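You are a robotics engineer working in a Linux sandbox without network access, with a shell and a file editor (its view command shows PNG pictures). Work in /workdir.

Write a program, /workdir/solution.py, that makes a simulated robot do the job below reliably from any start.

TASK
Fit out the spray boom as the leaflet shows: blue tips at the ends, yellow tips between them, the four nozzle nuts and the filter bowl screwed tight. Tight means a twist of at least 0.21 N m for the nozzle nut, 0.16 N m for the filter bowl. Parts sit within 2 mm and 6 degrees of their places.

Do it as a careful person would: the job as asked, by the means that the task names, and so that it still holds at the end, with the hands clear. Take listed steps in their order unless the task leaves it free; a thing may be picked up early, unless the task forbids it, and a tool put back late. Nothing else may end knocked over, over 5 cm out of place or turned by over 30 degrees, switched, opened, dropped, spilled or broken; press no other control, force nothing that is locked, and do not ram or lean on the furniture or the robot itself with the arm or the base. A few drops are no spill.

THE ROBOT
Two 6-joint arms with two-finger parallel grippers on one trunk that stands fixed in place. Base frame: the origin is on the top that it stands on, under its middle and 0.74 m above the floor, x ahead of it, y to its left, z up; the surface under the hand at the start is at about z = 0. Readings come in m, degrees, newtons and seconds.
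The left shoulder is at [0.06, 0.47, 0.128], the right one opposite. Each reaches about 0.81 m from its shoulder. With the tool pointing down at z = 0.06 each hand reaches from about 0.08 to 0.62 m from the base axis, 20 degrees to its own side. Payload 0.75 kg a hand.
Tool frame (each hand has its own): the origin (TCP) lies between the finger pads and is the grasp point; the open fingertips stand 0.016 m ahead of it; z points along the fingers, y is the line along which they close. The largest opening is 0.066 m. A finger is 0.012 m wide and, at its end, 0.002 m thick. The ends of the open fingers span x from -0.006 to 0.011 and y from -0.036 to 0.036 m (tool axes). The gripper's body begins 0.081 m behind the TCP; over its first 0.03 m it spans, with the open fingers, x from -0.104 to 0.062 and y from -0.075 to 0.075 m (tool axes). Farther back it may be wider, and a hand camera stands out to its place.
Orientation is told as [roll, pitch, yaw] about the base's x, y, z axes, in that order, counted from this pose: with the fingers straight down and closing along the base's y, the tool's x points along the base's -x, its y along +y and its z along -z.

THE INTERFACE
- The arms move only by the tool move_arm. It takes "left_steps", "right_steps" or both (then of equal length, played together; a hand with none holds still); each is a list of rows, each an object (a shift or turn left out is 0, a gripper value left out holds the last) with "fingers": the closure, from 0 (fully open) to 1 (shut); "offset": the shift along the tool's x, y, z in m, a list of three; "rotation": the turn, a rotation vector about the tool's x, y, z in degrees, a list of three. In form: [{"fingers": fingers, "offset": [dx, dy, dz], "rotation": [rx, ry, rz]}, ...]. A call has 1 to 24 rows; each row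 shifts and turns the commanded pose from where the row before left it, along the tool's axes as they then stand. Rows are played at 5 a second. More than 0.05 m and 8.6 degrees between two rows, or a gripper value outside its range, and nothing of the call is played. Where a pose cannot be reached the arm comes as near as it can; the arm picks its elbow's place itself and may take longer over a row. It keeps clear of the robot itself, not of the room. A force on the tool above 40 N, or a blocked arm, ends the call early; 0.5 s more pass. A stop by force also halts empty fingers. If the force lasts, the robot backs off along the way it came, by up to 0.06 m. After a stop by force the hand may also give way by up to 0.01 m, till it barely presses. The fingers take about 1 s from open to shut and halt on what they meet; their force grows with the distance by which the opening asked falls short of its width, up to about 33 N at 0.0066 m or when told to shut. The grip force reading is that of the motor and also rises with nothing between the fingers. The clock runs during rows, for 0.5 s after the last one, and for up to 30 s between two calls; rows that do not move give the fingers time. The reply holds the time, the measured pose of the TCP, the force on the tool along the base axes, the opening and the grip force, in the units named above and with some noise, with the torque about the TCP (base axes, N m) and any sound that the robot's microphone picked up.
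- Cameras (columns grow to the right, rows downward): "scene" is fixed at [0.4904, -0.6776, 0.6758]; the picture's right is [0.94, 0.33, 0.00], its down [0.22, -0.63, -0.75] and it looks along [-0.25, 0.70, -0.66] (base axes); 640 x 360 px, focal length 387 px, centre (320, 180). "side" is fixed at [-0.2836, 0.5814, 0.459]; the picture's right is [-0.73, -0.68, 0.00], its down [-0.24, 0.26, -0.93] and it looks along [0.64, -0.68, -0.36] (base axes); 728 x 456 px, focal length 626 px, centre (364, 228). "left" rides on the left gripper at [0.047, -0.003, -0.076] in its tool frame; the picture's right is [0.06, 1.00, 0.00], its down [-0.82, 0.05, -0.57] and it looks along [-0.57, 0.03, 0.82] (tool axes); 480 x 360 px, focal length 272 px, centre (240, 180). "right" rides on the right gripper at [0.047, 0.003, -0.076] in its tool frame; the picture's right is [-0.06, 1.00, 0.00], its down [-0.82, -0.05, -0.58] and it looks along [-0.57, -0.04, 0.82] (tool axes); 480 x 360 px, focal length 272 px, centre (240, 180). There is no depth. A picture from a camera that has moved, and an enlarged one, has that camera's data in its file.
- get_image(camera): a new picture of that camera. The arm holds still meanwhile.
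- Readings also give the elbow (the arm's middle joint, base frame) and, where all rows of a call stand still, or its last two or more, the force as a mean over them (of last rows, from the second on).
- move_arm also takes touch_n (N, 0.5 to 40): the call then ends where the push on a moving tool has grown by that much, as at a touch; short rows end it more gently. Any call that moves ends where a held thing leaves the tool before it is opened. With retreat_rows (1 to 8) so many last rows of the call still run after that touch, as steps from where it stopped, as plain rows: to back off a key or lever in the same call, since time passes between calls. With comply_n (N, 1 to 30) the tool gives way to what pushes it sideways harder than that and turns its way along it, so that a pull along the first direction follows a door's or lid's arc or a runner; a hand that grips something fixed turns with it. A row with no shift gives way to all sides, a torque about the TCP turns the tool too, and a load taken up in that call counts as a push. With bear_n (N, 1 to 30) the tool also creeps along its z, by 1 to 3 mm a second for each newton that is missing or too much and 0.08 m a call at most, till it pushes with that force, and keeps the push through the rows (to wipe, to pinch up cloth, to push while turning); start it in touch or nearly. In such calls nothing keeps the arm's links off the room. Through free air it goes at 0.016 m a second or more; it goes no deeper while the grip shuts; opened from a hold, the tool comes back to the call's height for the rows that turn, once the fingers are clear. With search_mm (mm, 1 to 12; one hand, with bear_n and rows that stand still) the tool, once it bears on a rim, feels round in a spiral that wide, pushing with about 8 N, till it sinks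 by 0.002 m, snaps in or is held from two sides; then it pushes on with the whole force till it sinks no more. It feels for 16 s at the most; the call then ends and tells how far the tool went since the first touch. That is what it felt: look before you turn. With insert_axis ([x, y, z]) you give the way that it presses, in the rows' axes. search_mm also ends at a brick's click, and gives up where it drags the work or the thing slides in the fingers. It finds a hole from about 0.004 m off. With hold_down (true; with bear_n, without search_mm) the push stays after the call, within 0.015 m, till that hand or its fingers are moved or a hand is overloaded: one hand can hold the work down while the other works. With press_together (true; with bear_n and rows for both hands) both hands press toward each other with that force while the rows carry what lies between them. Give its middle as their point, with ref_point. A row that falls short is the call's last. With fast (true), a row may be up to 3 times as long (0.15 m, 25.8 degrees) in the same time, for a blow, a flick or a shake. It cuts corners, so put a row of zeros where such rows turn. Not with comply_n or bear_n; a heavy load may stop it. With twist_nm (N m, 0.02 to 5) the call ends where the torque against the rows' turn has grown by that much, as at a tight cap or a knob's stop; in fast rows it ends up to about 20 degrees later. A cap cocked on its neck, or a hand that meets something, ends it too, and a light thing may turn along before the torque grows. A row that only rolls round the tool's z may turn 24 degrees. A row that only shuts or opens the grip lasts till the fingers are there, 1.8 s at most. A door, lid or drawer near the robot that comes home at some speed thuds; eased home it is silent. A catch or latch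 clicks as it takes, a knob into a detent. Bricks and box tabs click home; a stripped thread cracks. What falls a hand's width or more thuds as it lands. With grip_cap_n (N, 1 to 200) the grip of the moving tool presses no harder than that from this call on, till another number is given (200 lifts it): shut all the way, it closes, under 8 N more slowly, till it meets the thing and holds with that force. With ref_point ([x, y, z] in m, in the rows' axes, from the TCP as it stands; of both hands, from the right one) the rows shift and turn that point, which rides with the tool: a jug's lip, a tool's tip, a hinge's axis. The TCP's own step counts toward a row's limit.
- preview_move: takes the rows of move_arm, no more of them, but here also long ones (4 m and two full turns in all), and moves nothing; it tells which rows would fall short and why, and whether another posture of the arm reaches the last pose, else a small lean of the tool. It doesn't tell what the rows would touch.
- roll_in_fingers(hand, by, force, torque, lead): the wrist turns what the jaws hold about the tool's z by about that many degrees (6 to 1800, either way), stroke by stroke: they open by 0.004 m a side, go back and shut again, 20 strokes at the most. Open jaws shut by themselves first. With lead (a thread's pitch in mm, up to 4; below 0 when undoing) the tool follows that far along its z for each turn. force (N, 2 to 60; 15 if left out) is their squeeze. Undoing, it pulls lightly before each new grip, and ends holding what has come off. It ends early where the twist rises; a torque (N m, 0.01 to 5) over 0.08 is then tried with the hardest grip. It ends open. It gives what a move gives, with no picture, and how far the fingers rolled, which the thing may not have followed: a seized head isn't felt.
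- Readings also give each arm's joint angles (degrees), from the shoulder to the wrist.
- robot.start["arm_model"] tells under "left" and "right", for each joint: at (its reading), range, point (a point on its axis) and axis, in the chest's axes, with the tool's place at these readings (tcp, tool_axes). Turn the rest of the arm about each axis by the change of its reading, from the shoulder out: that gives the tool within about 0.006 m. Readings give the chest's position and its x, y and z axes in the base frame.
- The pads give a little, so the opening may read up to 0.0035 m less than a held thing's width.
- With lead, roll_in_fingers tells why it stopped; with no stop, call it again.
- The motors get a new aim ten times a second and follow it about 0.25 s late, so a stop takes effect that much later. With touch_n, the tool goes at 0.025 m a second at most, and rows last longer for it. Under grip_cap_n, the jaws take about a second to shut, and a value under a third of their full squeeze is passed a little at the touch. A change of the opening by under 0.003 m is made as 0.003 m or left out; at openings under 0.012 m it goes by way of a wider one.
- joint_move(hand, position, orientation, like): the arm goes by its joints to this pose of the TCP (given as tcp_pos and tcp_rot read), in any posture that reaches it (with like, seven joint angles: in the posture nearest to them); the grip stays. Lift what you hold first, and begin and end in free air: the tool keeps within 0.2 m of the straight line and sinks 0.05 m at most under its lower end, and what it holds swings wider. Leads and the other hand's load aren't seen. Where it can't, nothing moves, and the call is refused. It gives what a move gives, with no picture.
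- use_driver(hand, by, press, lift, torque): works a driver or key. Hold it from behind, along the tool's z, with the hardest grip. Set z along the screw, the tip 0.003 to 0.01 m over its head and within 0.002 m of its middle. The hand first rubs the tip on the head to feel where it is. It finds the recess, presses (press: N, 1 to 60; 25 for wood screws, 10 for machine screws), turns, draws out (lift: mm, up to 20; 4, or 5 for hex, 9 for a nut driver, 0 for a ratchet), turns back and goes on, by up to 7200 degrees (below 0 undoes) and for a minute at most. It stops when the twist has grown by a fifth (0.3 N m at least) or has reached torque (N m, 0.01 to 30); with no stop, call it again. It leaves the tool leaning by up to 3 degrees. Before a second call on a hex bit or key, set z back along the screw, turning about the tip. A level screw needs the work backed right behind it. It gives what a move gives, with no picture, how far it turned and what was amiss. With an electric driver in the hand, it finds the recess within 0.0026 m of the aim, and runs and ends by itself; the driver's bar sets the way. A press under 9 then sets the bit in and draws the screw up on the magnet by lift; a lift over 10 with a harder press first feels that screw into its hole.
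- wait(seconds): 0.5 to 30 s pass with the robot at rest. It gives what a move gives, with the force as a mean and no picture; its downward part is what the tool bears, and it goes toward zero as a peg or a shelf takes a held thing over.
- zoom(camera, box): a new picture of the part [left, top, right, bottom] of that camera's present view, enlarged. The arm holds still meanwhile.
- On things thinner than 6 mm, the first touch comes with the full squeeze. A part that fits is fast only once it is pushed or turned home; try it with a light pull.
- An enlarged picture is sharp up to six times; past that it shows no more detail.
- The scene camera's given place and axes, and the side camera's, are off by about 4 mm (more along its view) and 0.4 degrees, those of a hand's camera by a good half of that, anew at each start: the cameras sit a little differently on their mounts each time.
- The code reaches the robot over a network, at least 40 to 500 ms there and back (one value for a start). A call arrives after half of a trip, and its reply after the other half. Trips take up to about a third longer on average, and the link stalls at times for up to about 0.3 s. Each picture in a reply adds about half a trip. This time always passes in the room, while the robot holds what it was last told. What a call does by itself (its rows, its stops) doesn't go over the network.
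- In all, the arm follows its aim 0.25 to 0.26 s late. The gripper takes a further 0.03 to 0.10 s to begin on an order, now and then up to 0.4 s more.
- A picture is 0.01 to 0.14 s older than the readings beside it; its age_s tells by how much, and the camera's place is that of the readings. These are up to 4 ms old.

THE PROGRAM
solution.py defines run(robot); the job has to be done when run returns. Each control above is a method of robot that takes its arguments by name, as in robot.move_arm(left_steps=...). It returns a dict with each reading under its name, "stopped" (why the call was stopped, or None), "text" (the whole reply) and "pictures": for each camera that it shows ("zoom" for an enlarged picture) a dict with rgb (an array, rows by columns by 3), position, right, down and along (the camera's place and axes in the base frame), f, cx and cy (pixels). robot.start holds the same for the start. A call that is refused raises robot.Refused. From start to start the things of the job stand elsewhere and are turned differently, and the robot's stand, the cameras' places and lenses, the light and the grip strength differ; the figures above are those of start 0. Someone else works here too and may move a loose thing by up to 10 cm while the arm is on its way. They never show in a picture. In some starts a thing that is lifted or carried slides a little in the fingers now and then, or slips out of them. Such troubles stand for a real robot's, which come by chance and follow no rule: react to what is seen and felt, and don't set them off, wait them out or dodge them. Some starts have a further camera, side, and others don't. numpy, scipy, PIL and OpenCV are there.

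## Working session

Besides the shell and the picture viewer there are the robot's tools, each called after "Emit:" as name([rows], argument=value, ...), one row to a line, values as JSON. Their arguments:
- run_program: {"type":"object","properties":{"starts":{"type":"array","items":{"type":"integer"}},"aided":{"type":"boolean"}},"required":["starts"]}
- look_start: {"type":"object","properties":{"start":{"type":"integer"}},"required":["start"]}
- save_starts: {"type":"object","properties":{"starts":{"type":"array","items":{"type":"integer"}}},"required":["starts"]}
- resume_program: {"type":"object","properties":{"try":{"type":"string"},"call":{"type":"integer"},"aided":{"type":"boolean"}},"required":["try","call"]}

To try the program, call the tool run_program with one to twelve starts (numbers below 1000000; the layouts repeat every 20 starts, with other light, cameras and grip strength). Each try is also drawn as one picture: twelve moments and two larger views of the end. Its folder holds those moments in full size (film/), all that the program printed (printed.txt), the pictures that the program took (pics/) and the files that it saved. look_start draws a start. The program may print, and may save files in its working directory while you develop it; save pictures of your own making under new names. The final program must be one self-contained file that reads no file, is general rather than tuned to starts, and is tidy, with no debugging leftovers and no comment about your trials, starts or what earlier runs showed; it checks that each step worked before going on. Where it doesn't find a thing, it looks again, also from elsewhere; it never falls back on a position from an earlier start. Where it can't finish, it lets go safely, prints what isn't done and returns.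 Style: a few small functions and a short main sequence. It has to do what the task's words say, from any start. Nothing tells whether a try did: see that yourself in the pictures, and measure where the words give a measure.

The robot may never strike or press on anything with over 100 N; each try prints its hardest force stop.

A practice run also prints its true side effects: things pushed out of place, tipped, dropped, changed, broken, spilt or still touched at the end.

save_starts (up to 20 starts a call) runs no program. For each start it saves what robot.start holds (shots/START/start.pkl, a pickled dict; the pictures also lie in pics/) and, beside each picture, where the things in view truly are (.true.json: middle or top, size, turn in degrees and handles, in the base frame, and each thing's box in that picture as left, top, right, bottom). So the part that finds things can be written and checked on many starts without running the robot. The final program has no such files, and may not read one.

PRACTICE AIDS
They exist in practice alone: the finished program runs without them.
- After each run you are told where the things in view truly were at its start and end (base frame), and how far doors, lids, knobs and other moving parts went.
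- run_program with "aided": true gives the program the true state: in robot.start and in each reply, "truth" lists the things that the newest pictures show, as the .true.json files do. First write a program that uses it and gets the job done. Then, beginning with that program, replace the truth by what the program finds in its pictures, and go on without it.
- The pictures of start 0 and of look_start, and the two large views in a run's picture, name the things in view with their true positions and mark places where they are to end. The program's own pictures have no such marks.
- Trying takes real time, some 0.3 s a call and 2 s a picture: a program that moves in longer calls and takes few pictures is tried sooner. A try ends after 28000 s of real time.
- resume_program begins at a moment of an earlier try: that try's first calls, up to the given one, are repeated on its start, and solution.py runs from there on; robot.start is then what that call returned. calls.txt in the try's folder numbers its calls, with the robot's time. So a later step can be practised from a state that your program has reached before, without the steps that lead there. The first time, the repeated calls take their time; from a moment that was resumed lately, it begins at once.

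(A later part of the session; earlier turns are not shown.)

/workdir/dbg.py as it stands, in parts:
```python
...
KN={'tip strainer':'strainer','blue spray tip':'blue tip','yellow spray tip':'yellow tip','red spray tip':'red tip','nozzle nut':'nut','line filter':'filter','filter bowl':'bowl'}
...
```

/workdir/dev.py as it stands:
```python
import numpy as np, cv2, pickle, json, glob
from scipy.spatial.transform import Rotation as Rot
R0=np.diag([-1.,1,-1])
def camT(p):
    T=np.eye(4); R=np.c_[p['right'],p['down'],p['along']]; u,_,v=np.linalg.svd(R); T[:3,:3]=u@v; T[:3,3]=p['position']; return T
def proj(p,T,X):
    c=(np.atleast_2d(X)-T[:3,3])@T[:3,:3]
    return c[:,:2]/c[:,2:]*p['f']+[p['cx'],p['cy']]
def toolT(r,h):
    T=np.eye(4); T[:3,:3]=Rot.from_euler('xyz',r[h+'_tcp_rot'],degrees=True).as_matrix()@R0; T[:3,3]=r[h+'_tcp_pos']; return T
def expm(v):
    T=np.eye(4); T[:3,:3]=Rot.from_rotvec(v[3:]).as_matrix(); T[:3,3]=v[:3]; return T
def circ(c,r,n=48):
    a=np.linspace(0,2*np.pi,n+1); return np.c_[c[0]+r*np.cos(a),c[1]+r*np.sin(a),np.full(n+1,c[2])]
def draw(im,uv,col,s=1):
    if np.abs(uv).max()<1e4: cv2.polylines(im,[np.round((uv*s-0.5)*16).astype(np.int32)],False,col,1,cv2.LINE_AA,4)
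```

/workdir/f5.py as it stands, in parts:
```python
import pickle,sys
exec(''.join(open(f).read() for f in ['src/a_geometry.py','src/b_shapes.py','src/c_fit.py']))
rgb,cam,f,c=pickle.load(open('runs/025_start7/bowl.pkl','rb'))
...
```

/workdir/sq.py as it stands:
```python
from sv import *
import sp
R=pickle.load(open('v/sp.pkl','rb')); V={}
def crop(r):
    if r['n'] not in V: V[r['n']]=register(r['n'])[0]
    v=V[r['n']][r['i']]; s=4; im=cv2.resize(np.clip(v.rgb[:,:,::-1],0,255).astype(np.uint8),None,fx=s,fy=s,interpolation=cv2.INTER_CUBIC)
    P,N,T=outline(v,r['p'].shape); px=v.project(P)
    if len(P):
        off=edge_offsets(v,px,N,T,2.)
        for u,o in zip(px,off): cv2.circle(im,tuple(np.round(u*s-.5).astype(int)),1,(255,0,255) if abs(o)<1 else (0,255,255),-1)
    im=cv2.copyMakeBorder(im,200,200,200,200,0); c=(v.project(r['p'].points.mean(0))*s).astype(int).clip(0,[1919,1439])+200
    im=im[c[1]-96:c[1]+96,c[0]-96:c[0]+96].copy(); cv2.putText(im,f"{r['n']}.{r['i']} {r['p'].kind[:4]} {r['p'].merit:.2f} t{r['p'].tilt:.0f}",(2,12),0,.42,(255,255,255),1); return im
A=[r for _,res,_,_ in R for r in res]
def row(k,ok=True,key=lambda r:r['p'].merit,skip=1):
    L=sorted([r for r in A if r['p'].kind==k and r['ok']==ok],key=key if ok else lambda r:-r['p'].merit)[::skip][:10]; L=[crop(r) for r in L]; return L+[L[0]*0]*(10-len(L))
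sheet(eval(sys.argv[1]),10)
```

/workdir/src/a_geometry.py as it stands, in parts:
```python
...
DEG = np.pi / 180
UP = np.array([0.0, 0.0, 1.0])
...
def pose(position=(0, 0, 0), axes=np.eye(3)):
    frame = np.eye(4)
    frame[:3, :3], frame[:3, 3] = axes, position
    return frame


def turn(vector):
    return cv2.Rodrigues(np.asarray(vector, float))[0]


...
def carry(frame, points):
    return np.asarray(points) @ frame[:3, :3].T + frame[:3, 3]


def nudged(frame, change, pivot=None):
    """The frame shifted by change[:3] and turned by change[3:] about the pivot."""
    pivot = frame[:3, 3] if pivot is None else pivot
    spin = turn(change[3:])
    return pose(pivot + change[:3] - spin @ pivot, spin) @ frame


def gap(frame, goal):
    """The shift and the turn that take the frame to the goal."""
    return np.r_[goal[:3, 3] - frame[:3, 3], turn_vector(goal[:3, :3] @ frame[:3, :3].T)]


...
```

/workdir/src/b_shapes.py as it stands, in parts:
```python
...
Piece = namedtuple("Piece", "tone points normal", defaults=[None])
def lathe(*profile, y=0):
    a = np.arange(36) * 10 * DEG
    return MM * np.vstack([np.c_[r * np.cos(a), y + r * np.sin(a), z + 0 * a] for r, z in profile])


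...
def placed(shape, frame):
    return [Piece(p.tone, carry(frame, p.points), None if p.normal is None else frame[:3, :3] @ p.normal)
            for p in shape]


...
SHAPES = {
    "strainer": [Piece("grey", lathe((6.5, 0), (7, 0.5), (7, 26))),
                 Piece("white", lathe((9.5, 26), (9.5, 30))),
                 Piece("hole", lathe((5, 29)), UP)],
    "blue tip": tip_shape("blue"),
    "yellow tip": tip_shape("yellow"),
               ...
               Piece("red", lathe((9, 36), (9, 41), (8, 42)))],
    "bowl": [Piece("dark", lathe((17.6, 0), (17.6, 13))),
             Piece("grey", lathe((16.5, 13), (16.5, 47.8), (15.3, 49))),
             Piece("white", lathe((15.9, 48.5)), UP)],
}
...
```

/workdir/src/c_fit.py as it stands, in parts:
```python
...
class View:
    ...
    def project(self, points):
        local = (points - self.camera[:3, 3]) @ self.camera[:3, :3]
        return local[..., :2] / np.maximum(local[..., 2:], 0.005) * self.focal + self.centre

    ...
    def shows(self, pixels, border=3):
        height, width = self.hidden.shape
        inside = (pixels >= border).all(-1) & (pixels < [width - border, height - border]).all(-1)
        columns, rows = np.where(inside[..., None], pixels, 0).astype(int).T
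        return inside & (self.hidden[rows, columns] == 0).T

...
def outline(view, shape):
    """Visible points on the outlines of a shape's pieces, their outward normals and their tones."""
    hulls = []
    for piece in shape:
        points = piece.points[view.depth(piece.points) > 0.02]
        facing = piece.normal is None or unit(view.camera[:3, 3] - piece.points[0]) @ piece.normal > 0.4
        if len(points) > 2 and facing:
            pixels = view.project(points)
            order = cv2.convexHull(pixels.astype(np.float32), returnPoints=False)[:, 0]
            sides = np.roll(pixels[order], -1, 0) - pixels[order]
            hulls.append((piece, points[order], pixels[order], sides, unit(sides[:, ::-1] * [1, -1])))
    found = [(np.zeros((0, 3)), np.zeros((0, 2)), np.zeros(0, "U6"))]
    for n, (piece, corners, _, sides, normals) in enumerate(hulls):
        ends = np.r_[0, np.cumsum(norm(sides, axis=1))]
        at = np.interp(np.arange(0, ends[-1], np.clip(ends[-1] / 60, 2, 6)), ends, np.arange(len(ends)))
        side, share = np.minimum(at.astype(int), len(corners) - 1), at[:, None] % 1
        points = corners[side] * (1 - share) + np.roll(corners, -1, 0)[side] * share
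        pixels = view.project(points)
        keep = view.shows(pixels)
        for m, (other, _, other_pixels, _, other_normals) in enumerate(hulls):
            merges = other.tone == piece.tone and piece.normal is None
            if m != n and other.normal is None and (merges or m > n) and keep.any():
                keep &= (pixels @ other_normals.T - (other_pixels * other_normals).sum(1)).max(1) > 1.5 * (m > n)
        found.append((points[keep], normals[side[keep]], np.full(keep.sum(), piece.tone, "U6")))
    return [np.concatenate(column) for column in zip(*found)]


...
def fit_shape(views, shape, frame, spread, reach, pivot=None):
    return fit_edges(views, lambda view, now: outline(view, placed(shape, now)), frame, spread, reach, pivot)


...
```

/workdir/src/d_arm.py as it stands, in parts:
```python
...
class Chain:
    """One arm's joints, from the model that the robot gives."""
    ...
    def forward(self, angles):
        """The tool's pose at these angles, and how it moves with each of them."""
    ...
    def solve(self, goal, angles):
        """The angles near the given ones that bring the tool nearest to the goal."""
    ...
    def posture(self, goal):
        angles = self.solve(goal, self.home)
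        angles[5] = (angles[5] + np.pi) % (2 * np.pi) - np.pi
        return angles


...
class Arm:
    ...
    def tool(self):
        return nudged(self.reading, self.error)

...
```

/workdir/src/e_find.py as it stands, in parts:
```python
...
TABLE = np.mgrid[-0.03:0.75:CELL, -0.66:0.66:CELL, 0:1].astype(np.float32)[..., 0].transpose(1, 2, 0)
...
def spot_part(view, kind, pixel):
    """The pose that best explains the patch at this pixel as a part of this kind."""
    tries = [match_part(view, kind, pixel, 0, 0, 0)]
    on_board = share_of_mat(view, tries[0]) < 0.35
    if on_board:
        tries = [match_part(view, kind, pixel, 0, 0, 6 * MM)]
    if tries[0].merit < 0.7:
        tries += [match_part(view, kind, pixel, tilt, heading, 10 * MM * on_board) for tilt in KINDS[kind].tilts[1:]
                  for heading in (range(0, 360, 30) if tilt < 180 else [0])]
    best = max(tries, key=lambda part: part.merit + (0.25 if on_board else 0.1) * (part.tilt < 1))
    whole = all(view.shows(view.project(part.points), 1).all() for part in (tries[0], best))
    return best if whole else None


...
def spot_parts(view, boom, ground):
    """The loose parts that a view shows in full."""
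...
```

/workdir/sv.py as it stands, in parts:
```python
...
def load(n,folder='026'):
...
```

View /workdir/v/a.png

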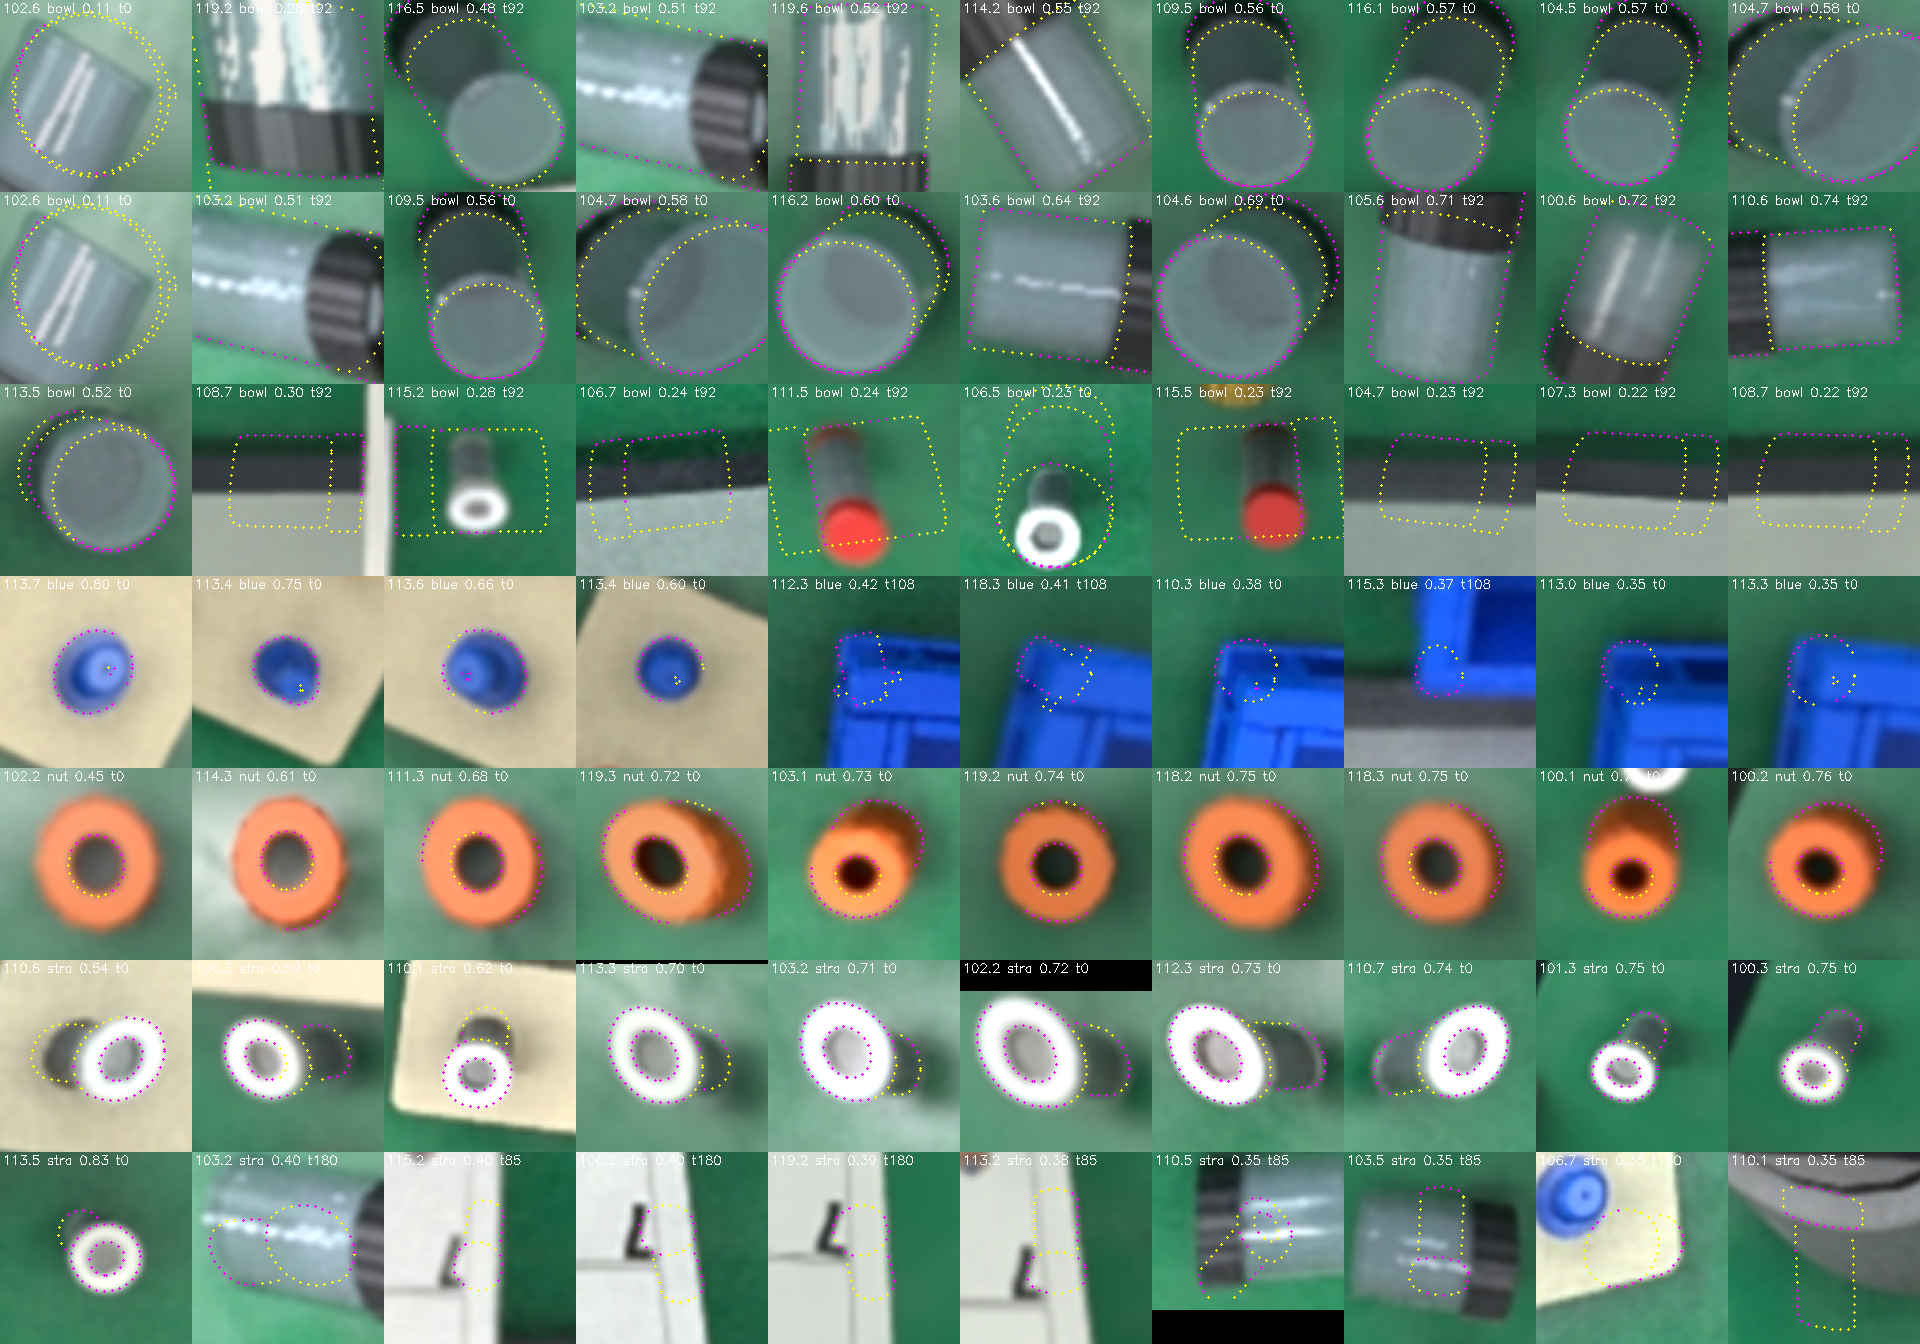

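```bash
cd /workdir && python3 - <<'E'
s=open('src/c_fit.py').read()
s=s.replace('''                keep &= (pixels @ other_normals.T - (other_pixels * other_normals).sum(1)).max(1) > 1.5 * (m > n)
''','''                outside = (pixels @ other_normals.T - (other_pixels * other_normals).sum(1)).max(1)
                keep &= outside > (0.3 * np.sign(m - n) if merges else 1.5)
''')
open('src/c_fit.py','w').write(s)
s=open('src/b_shapes.py').read()
s=s.replace('''    "bowl": [Piece("dark", lathe((17.6, 0), (17.6, 13))),
             Piece("grey", lathe((16.5, 13), (16.5, 47.8), (15.3, 49))),
             Piece("white", lathe((15.9, 48.5)), UP)],''','''    "bowl": [Piece("grey", lathe((16.5, 13), (16.5, 47.8), (15.3, 49))),
             Piece("dark", lathe((17.6, 0), (17.6, 13))),
             Piece("white", lathe((16.5, 47.8)), UP)],''')
open('src/b_shapes.py','w').write(s)
s=open('src/e_find.py').read()
s=s.replace("    if tries[0].merit < 0.7:\n","    if 0.05 < tries[0].merit < 0.7:\n")
open('src/e_find.py','w').write(s)
s=open('sp.py').read()
s+='''    for n,res,T,_ in R:
        for t in T:
            b=max([r['p'].merit for r in res if r['ok'] and r['t'] is t],default=0)
            if b<.5: print(n,t['name'],t['centre'],t['tilt'],round(b,2))
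'''
open('sp.py','w').write(s)
E
time python3 sp.py "range(100,120)"; python3 sq.py "row('bowl')+row('bowl',skip=3)+row('bowl',False)+row('yellow tip')"
```

```text
strainer true 169 [0.54 0.75 0.84 0.89] best per part [0.   0.   0.75 0.78] err [ 3.68 14.58 21.53] wrong tilt 0
    false 819 [(0.83, 1.0), (0.4, 0.5), (0.4, 0.4), (0.4, 0.4), (0.39, 0.4), (0.38, 0.4), (0.35, 0.4), (0.35, 0.5), (0.35, 0.5), (0.35, 0.5)]
blue tip true 105 [0.6  0.65 0.77 0.79] best per part [0.   0.   0.68 0.75] err [ 5.17 12.35 15.19] wrong tilt 0
    false 26 [(0.8, 0.0), (0.77, 0.0), (0.69, 0.0), (0.68, 0.0), (0.39, 0.5), (0.38, 0.1), (0.36, 0.1), (0.34, 0.5), (0.33, 0.5), (0.32, 0.5)]
yellow tip true 108 [0.04 0.45 0.75 0.82] best per part [0.   0.04 0.44 0.52] err [ 4.96 12.5  22.19] wrong tilt 0
    false 8 [(0.86, 0.0), (0.76, 0.0), (0.72, 0.0), (0.56, 0.5), (0.47, 0.0), (0.42, 0.0), (0.42, 0.0), (0.06, 0.7)]
red tip true 94 [0.29 0.44 0.66 0.78] best per part [0.   0.   0.29 0.47] err [ 5.86 12.22 14.35] wrong tilt 0
    false 51 [(0.77, 1.0), (0.77, 1.0), (0.77, 0.0), (0.76, 0.9), (0.75, 0.9), (0.75, 1.0), (0.74, 1.0), (0.72, 0.9), (0.72, 1.0), (0.72, 0.9)]
nut true 198 [0.65 0.78 0.83 0.91] best per part [0.78 0.79 0.8  0.8 ] err [ 4.22 15.65 26.36] wrong tilt 0
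    false 0 []
filter true 41 [0.47 0.48 0.53 0.63] best per part [0.   0.47 0.5  0.51] err [ 1.47 10.02 26.96] wrong tilt 0
    false 99 [(0.55, 0.0), (0.53, 0.0), (0.45, 0.0), (0.43, 0.0), (0.41, 0.0), (0.41, 0.0), (0.38, 0.0), (0.38, 0.0), (0.37, 0.0), (0.36, 0.0)]
bowl true 37 [0.04 0.42 0.69 0.79] best per part [0.   0.62 0.69 0.71] err [ 3.47  8.77 13.86] wrong tilt 2
    false 245 [(0.53, 1.0), (0.26, 0.4), (0.24, 0.8), (0.22, 0.4), (0.22, 0.4), (0.21, 0.4), (0.21, 0.4), (0.21, 0.4), (0.21, 0.5), (0.2, 0.4)]
[9, 9, 10, 12, 13, 10, 13, 9, 9, 10, 10, 7, 12, 10, 10, 9, 10, 11, 9, 10]
100 red spray tip [0.366, -0.355, 0.016] 0 0.47
102 yellow spray tip [0.192, -0.226, 0.016] 0 0.44
103 line filter [0.227, 0.007, 0.021] 0 0
107 tip strainer [0.148, 0.203, 0.015] 0 0
113 blue spray tip [0.215, -0.29, 0.016] 0 0
113 tip strainer [0.244, -0.047, 0.015] 0 0
113 yellow spray tip [0.259, -0.204, 0.016] 0 0.04
113 yellow spray tip [0.276, -0.267, 0.016] 0 0
113 blue spray tip [0.298, -0.224, 0.016] 0 0
113 filter bowl [0.189, -0.065, 0.025] 0 0
113 red spray tip [0.255, -0.309, 0.016] 0 0
113 red spray tip [0.237, -0.247, 0.016] 0 0
114 line filter [0.212, -0.023, 0.021] 0 0.47
116 line filter [0.236, 0.048, 0.021] 0 0.5
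118 red spray tip [0.203, -0.266, 0.016] 0 0.29
real	1m50.647s
user	3m11.190s
sys	0m2.970s
```

View /workdir/v/a.png

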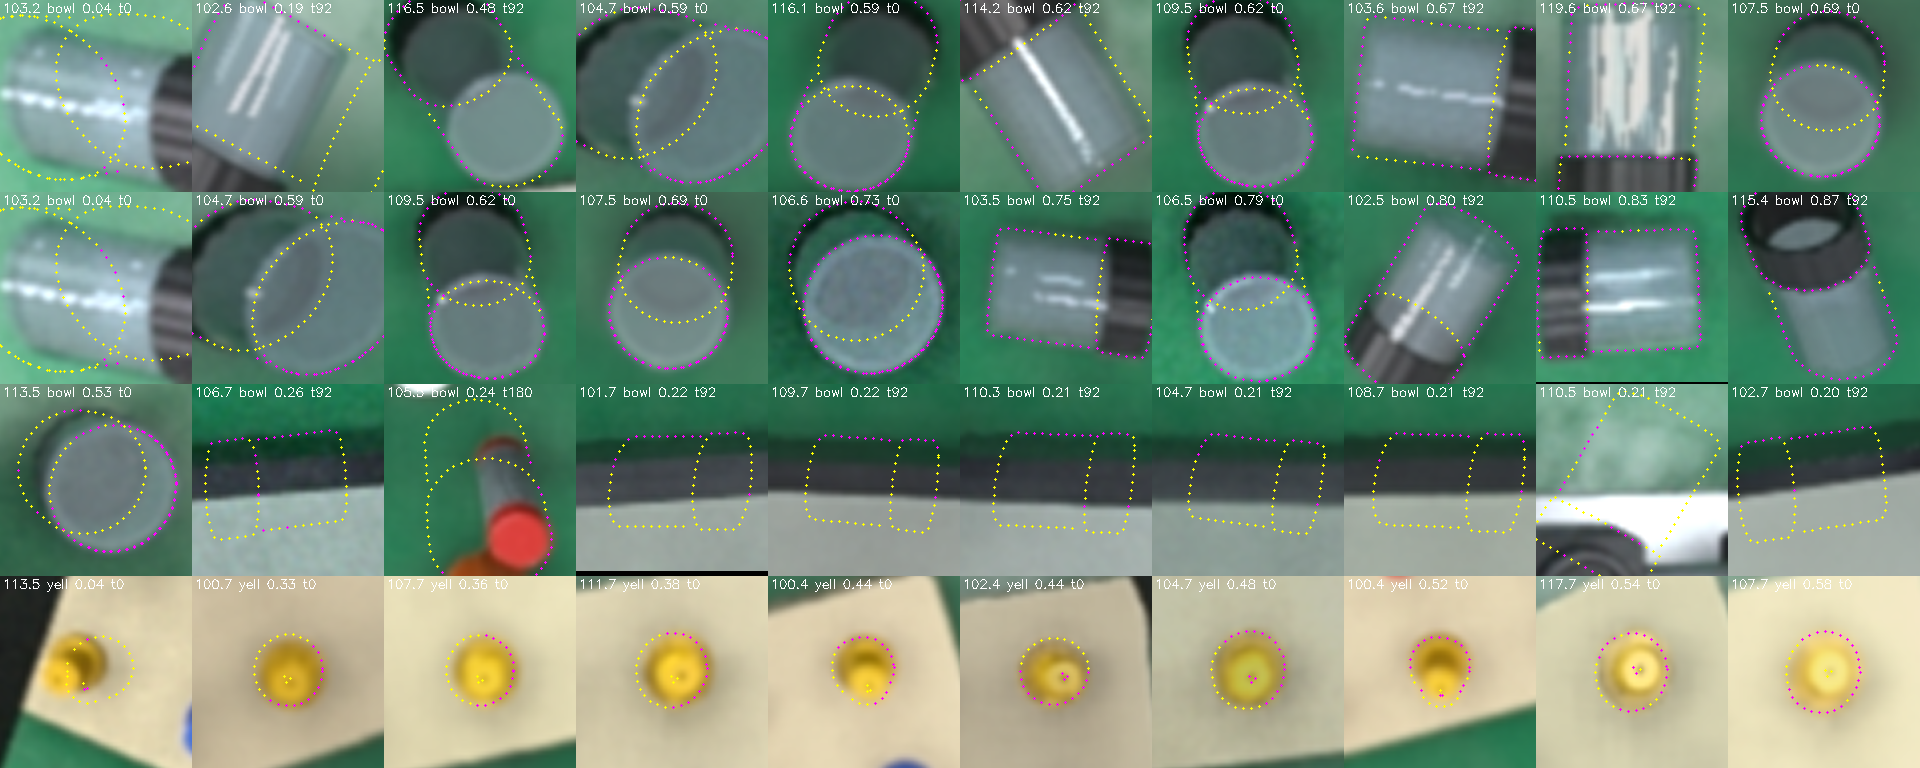

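```bash
cd /workdir && cat > t5.py <<'E'
from sv import *
from multiprocessing import Pool
def one(n):
    views,st=load(n); m,out,_=pickle.load(open(glob.glob(f'runs/0*_start{n}/survey.pkl')[-1],'rb')); res=[]
    for v,o in zip(views,out):
        T=[t for t in o['truth'] if t['name'] in KN and t['tilt']<5]
        base=[t for t in T if v.shows(v.project(np.array(t['centre'])))]
        # match blobs to truth for a first guess
        G=np.zeros(TABLE.shape[:2]); det=[p for p in spot_parts(v,pose([5,5,0]),G) if p.merit>.55 and p.tilt<1]
        src=[];dst=[]
        for p in det:
            c=[t for t in T if KN[t['name']]==p.kind]
            if not c: continue
            t=min(c,key=lambda t:norm(p.frame[:2,3]-t['centre'][:2]))
            if norm(p.frame[:2,3]-t['centre'][:2])<.035: src.append(p.frame[:3,3]); dst.append(np.r_[t['centre'][:2],t['foot_top_z'][0]])
        if len(src)<4: res.append(None); continue
        shape=[q for t in T for q in placed(SHAPES[KN[t['name']]],pose(np.r_[t['centre'][:2],t['foot_top_z'][0]]))]
        from scipy.optimize import least_squares
        px=v.project(np.array(src)+[0,0,.015]); D=np.array(dst)+[0,0,.015]; piv=v.tool[:3,3]
        f=lambda c:np.r_[(v.project(carry(nudged(np.eye(4),c,piv),D))-px).ravel(),c/np.r_[[.01]*3,[.06]*3]]
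        c=least_squares(f,np.zeros(6),loss='soft_l1',x_scale=.01).x
        fit=fit_shape([v],shape,nudged(np.eye(4),c,piv),[.005]*3+[.02]*3,.003,piv)
        ext=np.ptp(np.array(dst),axis=0)
        res.append((v.tool,inv(fit.frame)@v.tool,fit.score,len(src),ext) if fit.score>.6 and min(ext[:2])>.06 else None)
    return n,res,st
R=Pool(2).map(one,range(100,120)); pickle.dump(R,open('v/err.pkl','wb'))
E
python3 t5.py; cat > t6.py <<'E'
from dbg import *
R=pickle.load(open('v/err.pkl','rb')); E={k:[] for k in('none','cart','joint')}
for n,res,st in R:
    for h,rs in(('left',res[:4]),('right',res[4:])):
        ch=Chain(st,h); rs=[r for r in rs if r]
        if n<106:
          for r in rs: q=ch.posture(r[0]); print(n,h,r[0][:3,3],gap(r[0],r[1])*np.r_[[1000]*3,[1/DEG]*3],(ch.solve(r[1],q)-q)/DEG,r[3])
        for a in rs:
            for b in rs:
                if a is b: continue
                qa=ch.posture(a[0]); off=ch.solve(a[1],qa)-qa
                for k,p in(('none',b[0]),('cart',nudged(b[0],gap(a[0],a[1]))),('joint',ch.forward(ch.posture(b[0])+off)[0])):
                    g=gap(p,b[1]); pt=np.array([-.05,0,.22]); E[k].append([norm(g[:3])*1000,norm(g[3:])/DEG,norm(carry(p,pt)-carry(b[1],pt))*1000])
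for k in E: print(k,len(E[k]),np.percentile(E[k],[50,90],axis=0).ravel())
E
python3 t6.py
```

```text
100 left [0.32 0.1  0.22] [ 3.53  8.31  3.03 -0.48  3.78  0.68] [-2.32  0.63 -1.04  3.2   2.63 -0.8 ] 9
101 left [0.16 0.3  0.24] [-3.25  0.32  2.38 -0.41  2.43  1.84] [-1.39  0.05  0.21  2.18  1.08  0.78] 4
101 left [0.32 0.1  0.22] [ 0.21  5.74  2.55 -0.44  3.01  1.58] [-1.62  0.05 -0.15  2.73  1.6   0.6 ] 7
101 right [ 0.16 -0.1   0.24] [ 1.14 -5.16  4.71  0.46  2.16  0.34] [-1.35 -0.36  0.22  1.89  1.3  -1.24] 5
101 right [ 0.34 -0.3   0.24] [-1.24 -0.16  2.95  1.4   1.76 -0.  ] [-1.07  0.38 -0.78  1.92  1.41 -0.87] 7
102 left [0.32 0.1  0.22] [ 6.03  0.52 -2.39  2.84 -0.82 -0.42] [ 0.41  2.37 -3.41 -2.39  2.78 -0.01] 5
102 right [ 0.16 -0.1   0.24] [-3.31  1.44  4.07  0.45  1.99 -5.55] [-0.86 -1.27  1.53  2.79 -1.7   4.54] 6
102 right [ 0.32 -0.1   0.22] [-3.41  2.75  2.09  1.54  1.17 -5.5 ] [-0.47 -1.17  1.64  2.35 -1.83  5.11] 5
103 right [ 0.16 -0.3   0.24] [ 2.7   2.67 -0.33 -0.37 -1.87  2.75] [ 1.79  0.52 -0.88 -1.91 -0.46 -1.11] 6
103 right [ 0.16 -0.1   0.24] [-0.01  3.1  -1.25  1.35 -2.15  2.6 ] [ 1.01 -0.15 -0.13 -1.78 -1.13 -2.27] 6
103 right [ 0.32 -0.1   0.22] [ 1.15  3.77 -1.31  0.09 -2.14  2.66] [ 0.97  0.03 -0.04 -1.89 -1.12 -2.11] 6
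104 left [0.32 0.1  0.22] [ 5.37  0.65 -3.26  3.14 -3.09 -1.68] [ 1.33  1.32 -1.75 -4.49  1.1  -0.85] 4
104 right [ 0.16 -0.1   0.24] [ 7.01 -3.78 -6.51 -2.52 -3.35  0.36] [ 0.75  0.54 -0.33 -4.01  0.47  0.49] 5
104 right [ 0.32 -0.1   0.22] [ 5.32 -0.6  -4.25 -3.17 -2.99 -0.38] [ 1.21  1.16 -1.31 -4.19  0.67  1.12] 7
105 left [0.16 0.3  0.24] [ 3.95  1.49 -7.15  2.22 -3.48 -3.1 ] [ 2.77  0.3   0.26 -4.18 -1.4  -0.54] 4
105 left [0.16 0.1  0.24] [  2.26  -4.04 -10.03   1.12  -4.01  -2.69] [ 2.01  1.11 -0.63 -4.33 -0.83 -1.17] 6
105 left [0.32 0.1  0.22] [ 0.42 -4.33 -6.77  2.27 -4.1  -2.47] [ 2.32  0.4   0.27 -4.78 -1.29 -0.89] 4
105 right [ 0.16 -0.1   0.24] [ 1.4   1.19 -2.05 -0.34 -1.09  0.33] [ 0.43  0.31 -0.34 -1.13 -0.16  0.01] 5
105 right [ 0.32 -0.1   0.22] [ 3.96  0.35 -2.23 -0.41 -0.52  0.38] [-0.05  0.68 -0.71 -0.72  0.11 -0.53] 4
none 86 [ 5.36  3.35 12.95  9.78  4.57 22.13]
cart 86 [ 3.75  0.93  4.69  6.43  1.43 10.65]
joint 86 [2.96 0.56 3.11 5.88 0.89 6.41]
```

```bash
cd /workdir && cat > t6.py <<'E'
from dbg import *
R=pickle.load(open('v/err.pkl','rb')); E={}
for n,res,st in R:
    for h,rs in(('left',res[:4]),('right',res[4:])):
        ch=Chain(st,h); rs=[r for r in rs if r]
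        for a in rs:
            for b in rs:
                if a is b: continue
                qa=ch.posture(a[0]); qb=ch.posture(b[0]); off=ch.solve(a[1],qa)-qa; e=gap(a[0],a[1]); S=turn(-(qb-qa)[0]*UP)
                P={'cart':nudged(b[0],e),'joint':ch.forward(qb+off)[0],'azim':nudged(b[0],np.r_[S@e[:3],S@e[3:]])}
                for w in(.002,.005,.01):
                    J=ch.forward(qa)[1]; W=1/np.r_[[w]*3,[.5*DEG]*3]; A=J*W[:,None]
                    d=np.linalg.solve(A.T@A+np.eye(6)/(2*DEG)**2,A.T@(W*e)); r=gap(ch.forward(qa+d)[0],a[1])
                    P['ridge%g'%w]=nudged(ch.forward(qb+d)[0],r)
                for k,p in P.items():
                    g=gap(p,b[1]); pt=np.array([-.05,0,.22]); E.setdefault(k,[]).append([norm(g[:3])*1000,norm(g[3:])/DEG,norm(carry(p,pt)-carry(b[1],pt))*1000])
for k in E: print(k,len(E[k]),np.percentile(E[k],[50,90],axis=0).ravel())
E
python3 t6.py
```

```text
cart 86 [ 3.75  0.93  4.69  6.43  1.43 10.65]
joint 86 [2.96 0.56 3.11 5.88 0.89 6.41]
azim 86 [ 3.61  0.96  4.53  6.82  2.32 12.57]
ridge0.002 86 [2.81 0.53 3.02 5.36 0.87 5.57]
ridge0.005 86 [2.68 0.52 2.53 5.02 0.86 4.9 ]
ridge0.01 86 [2.85 0.54 2.65 5.3  0.88 4.73]
```

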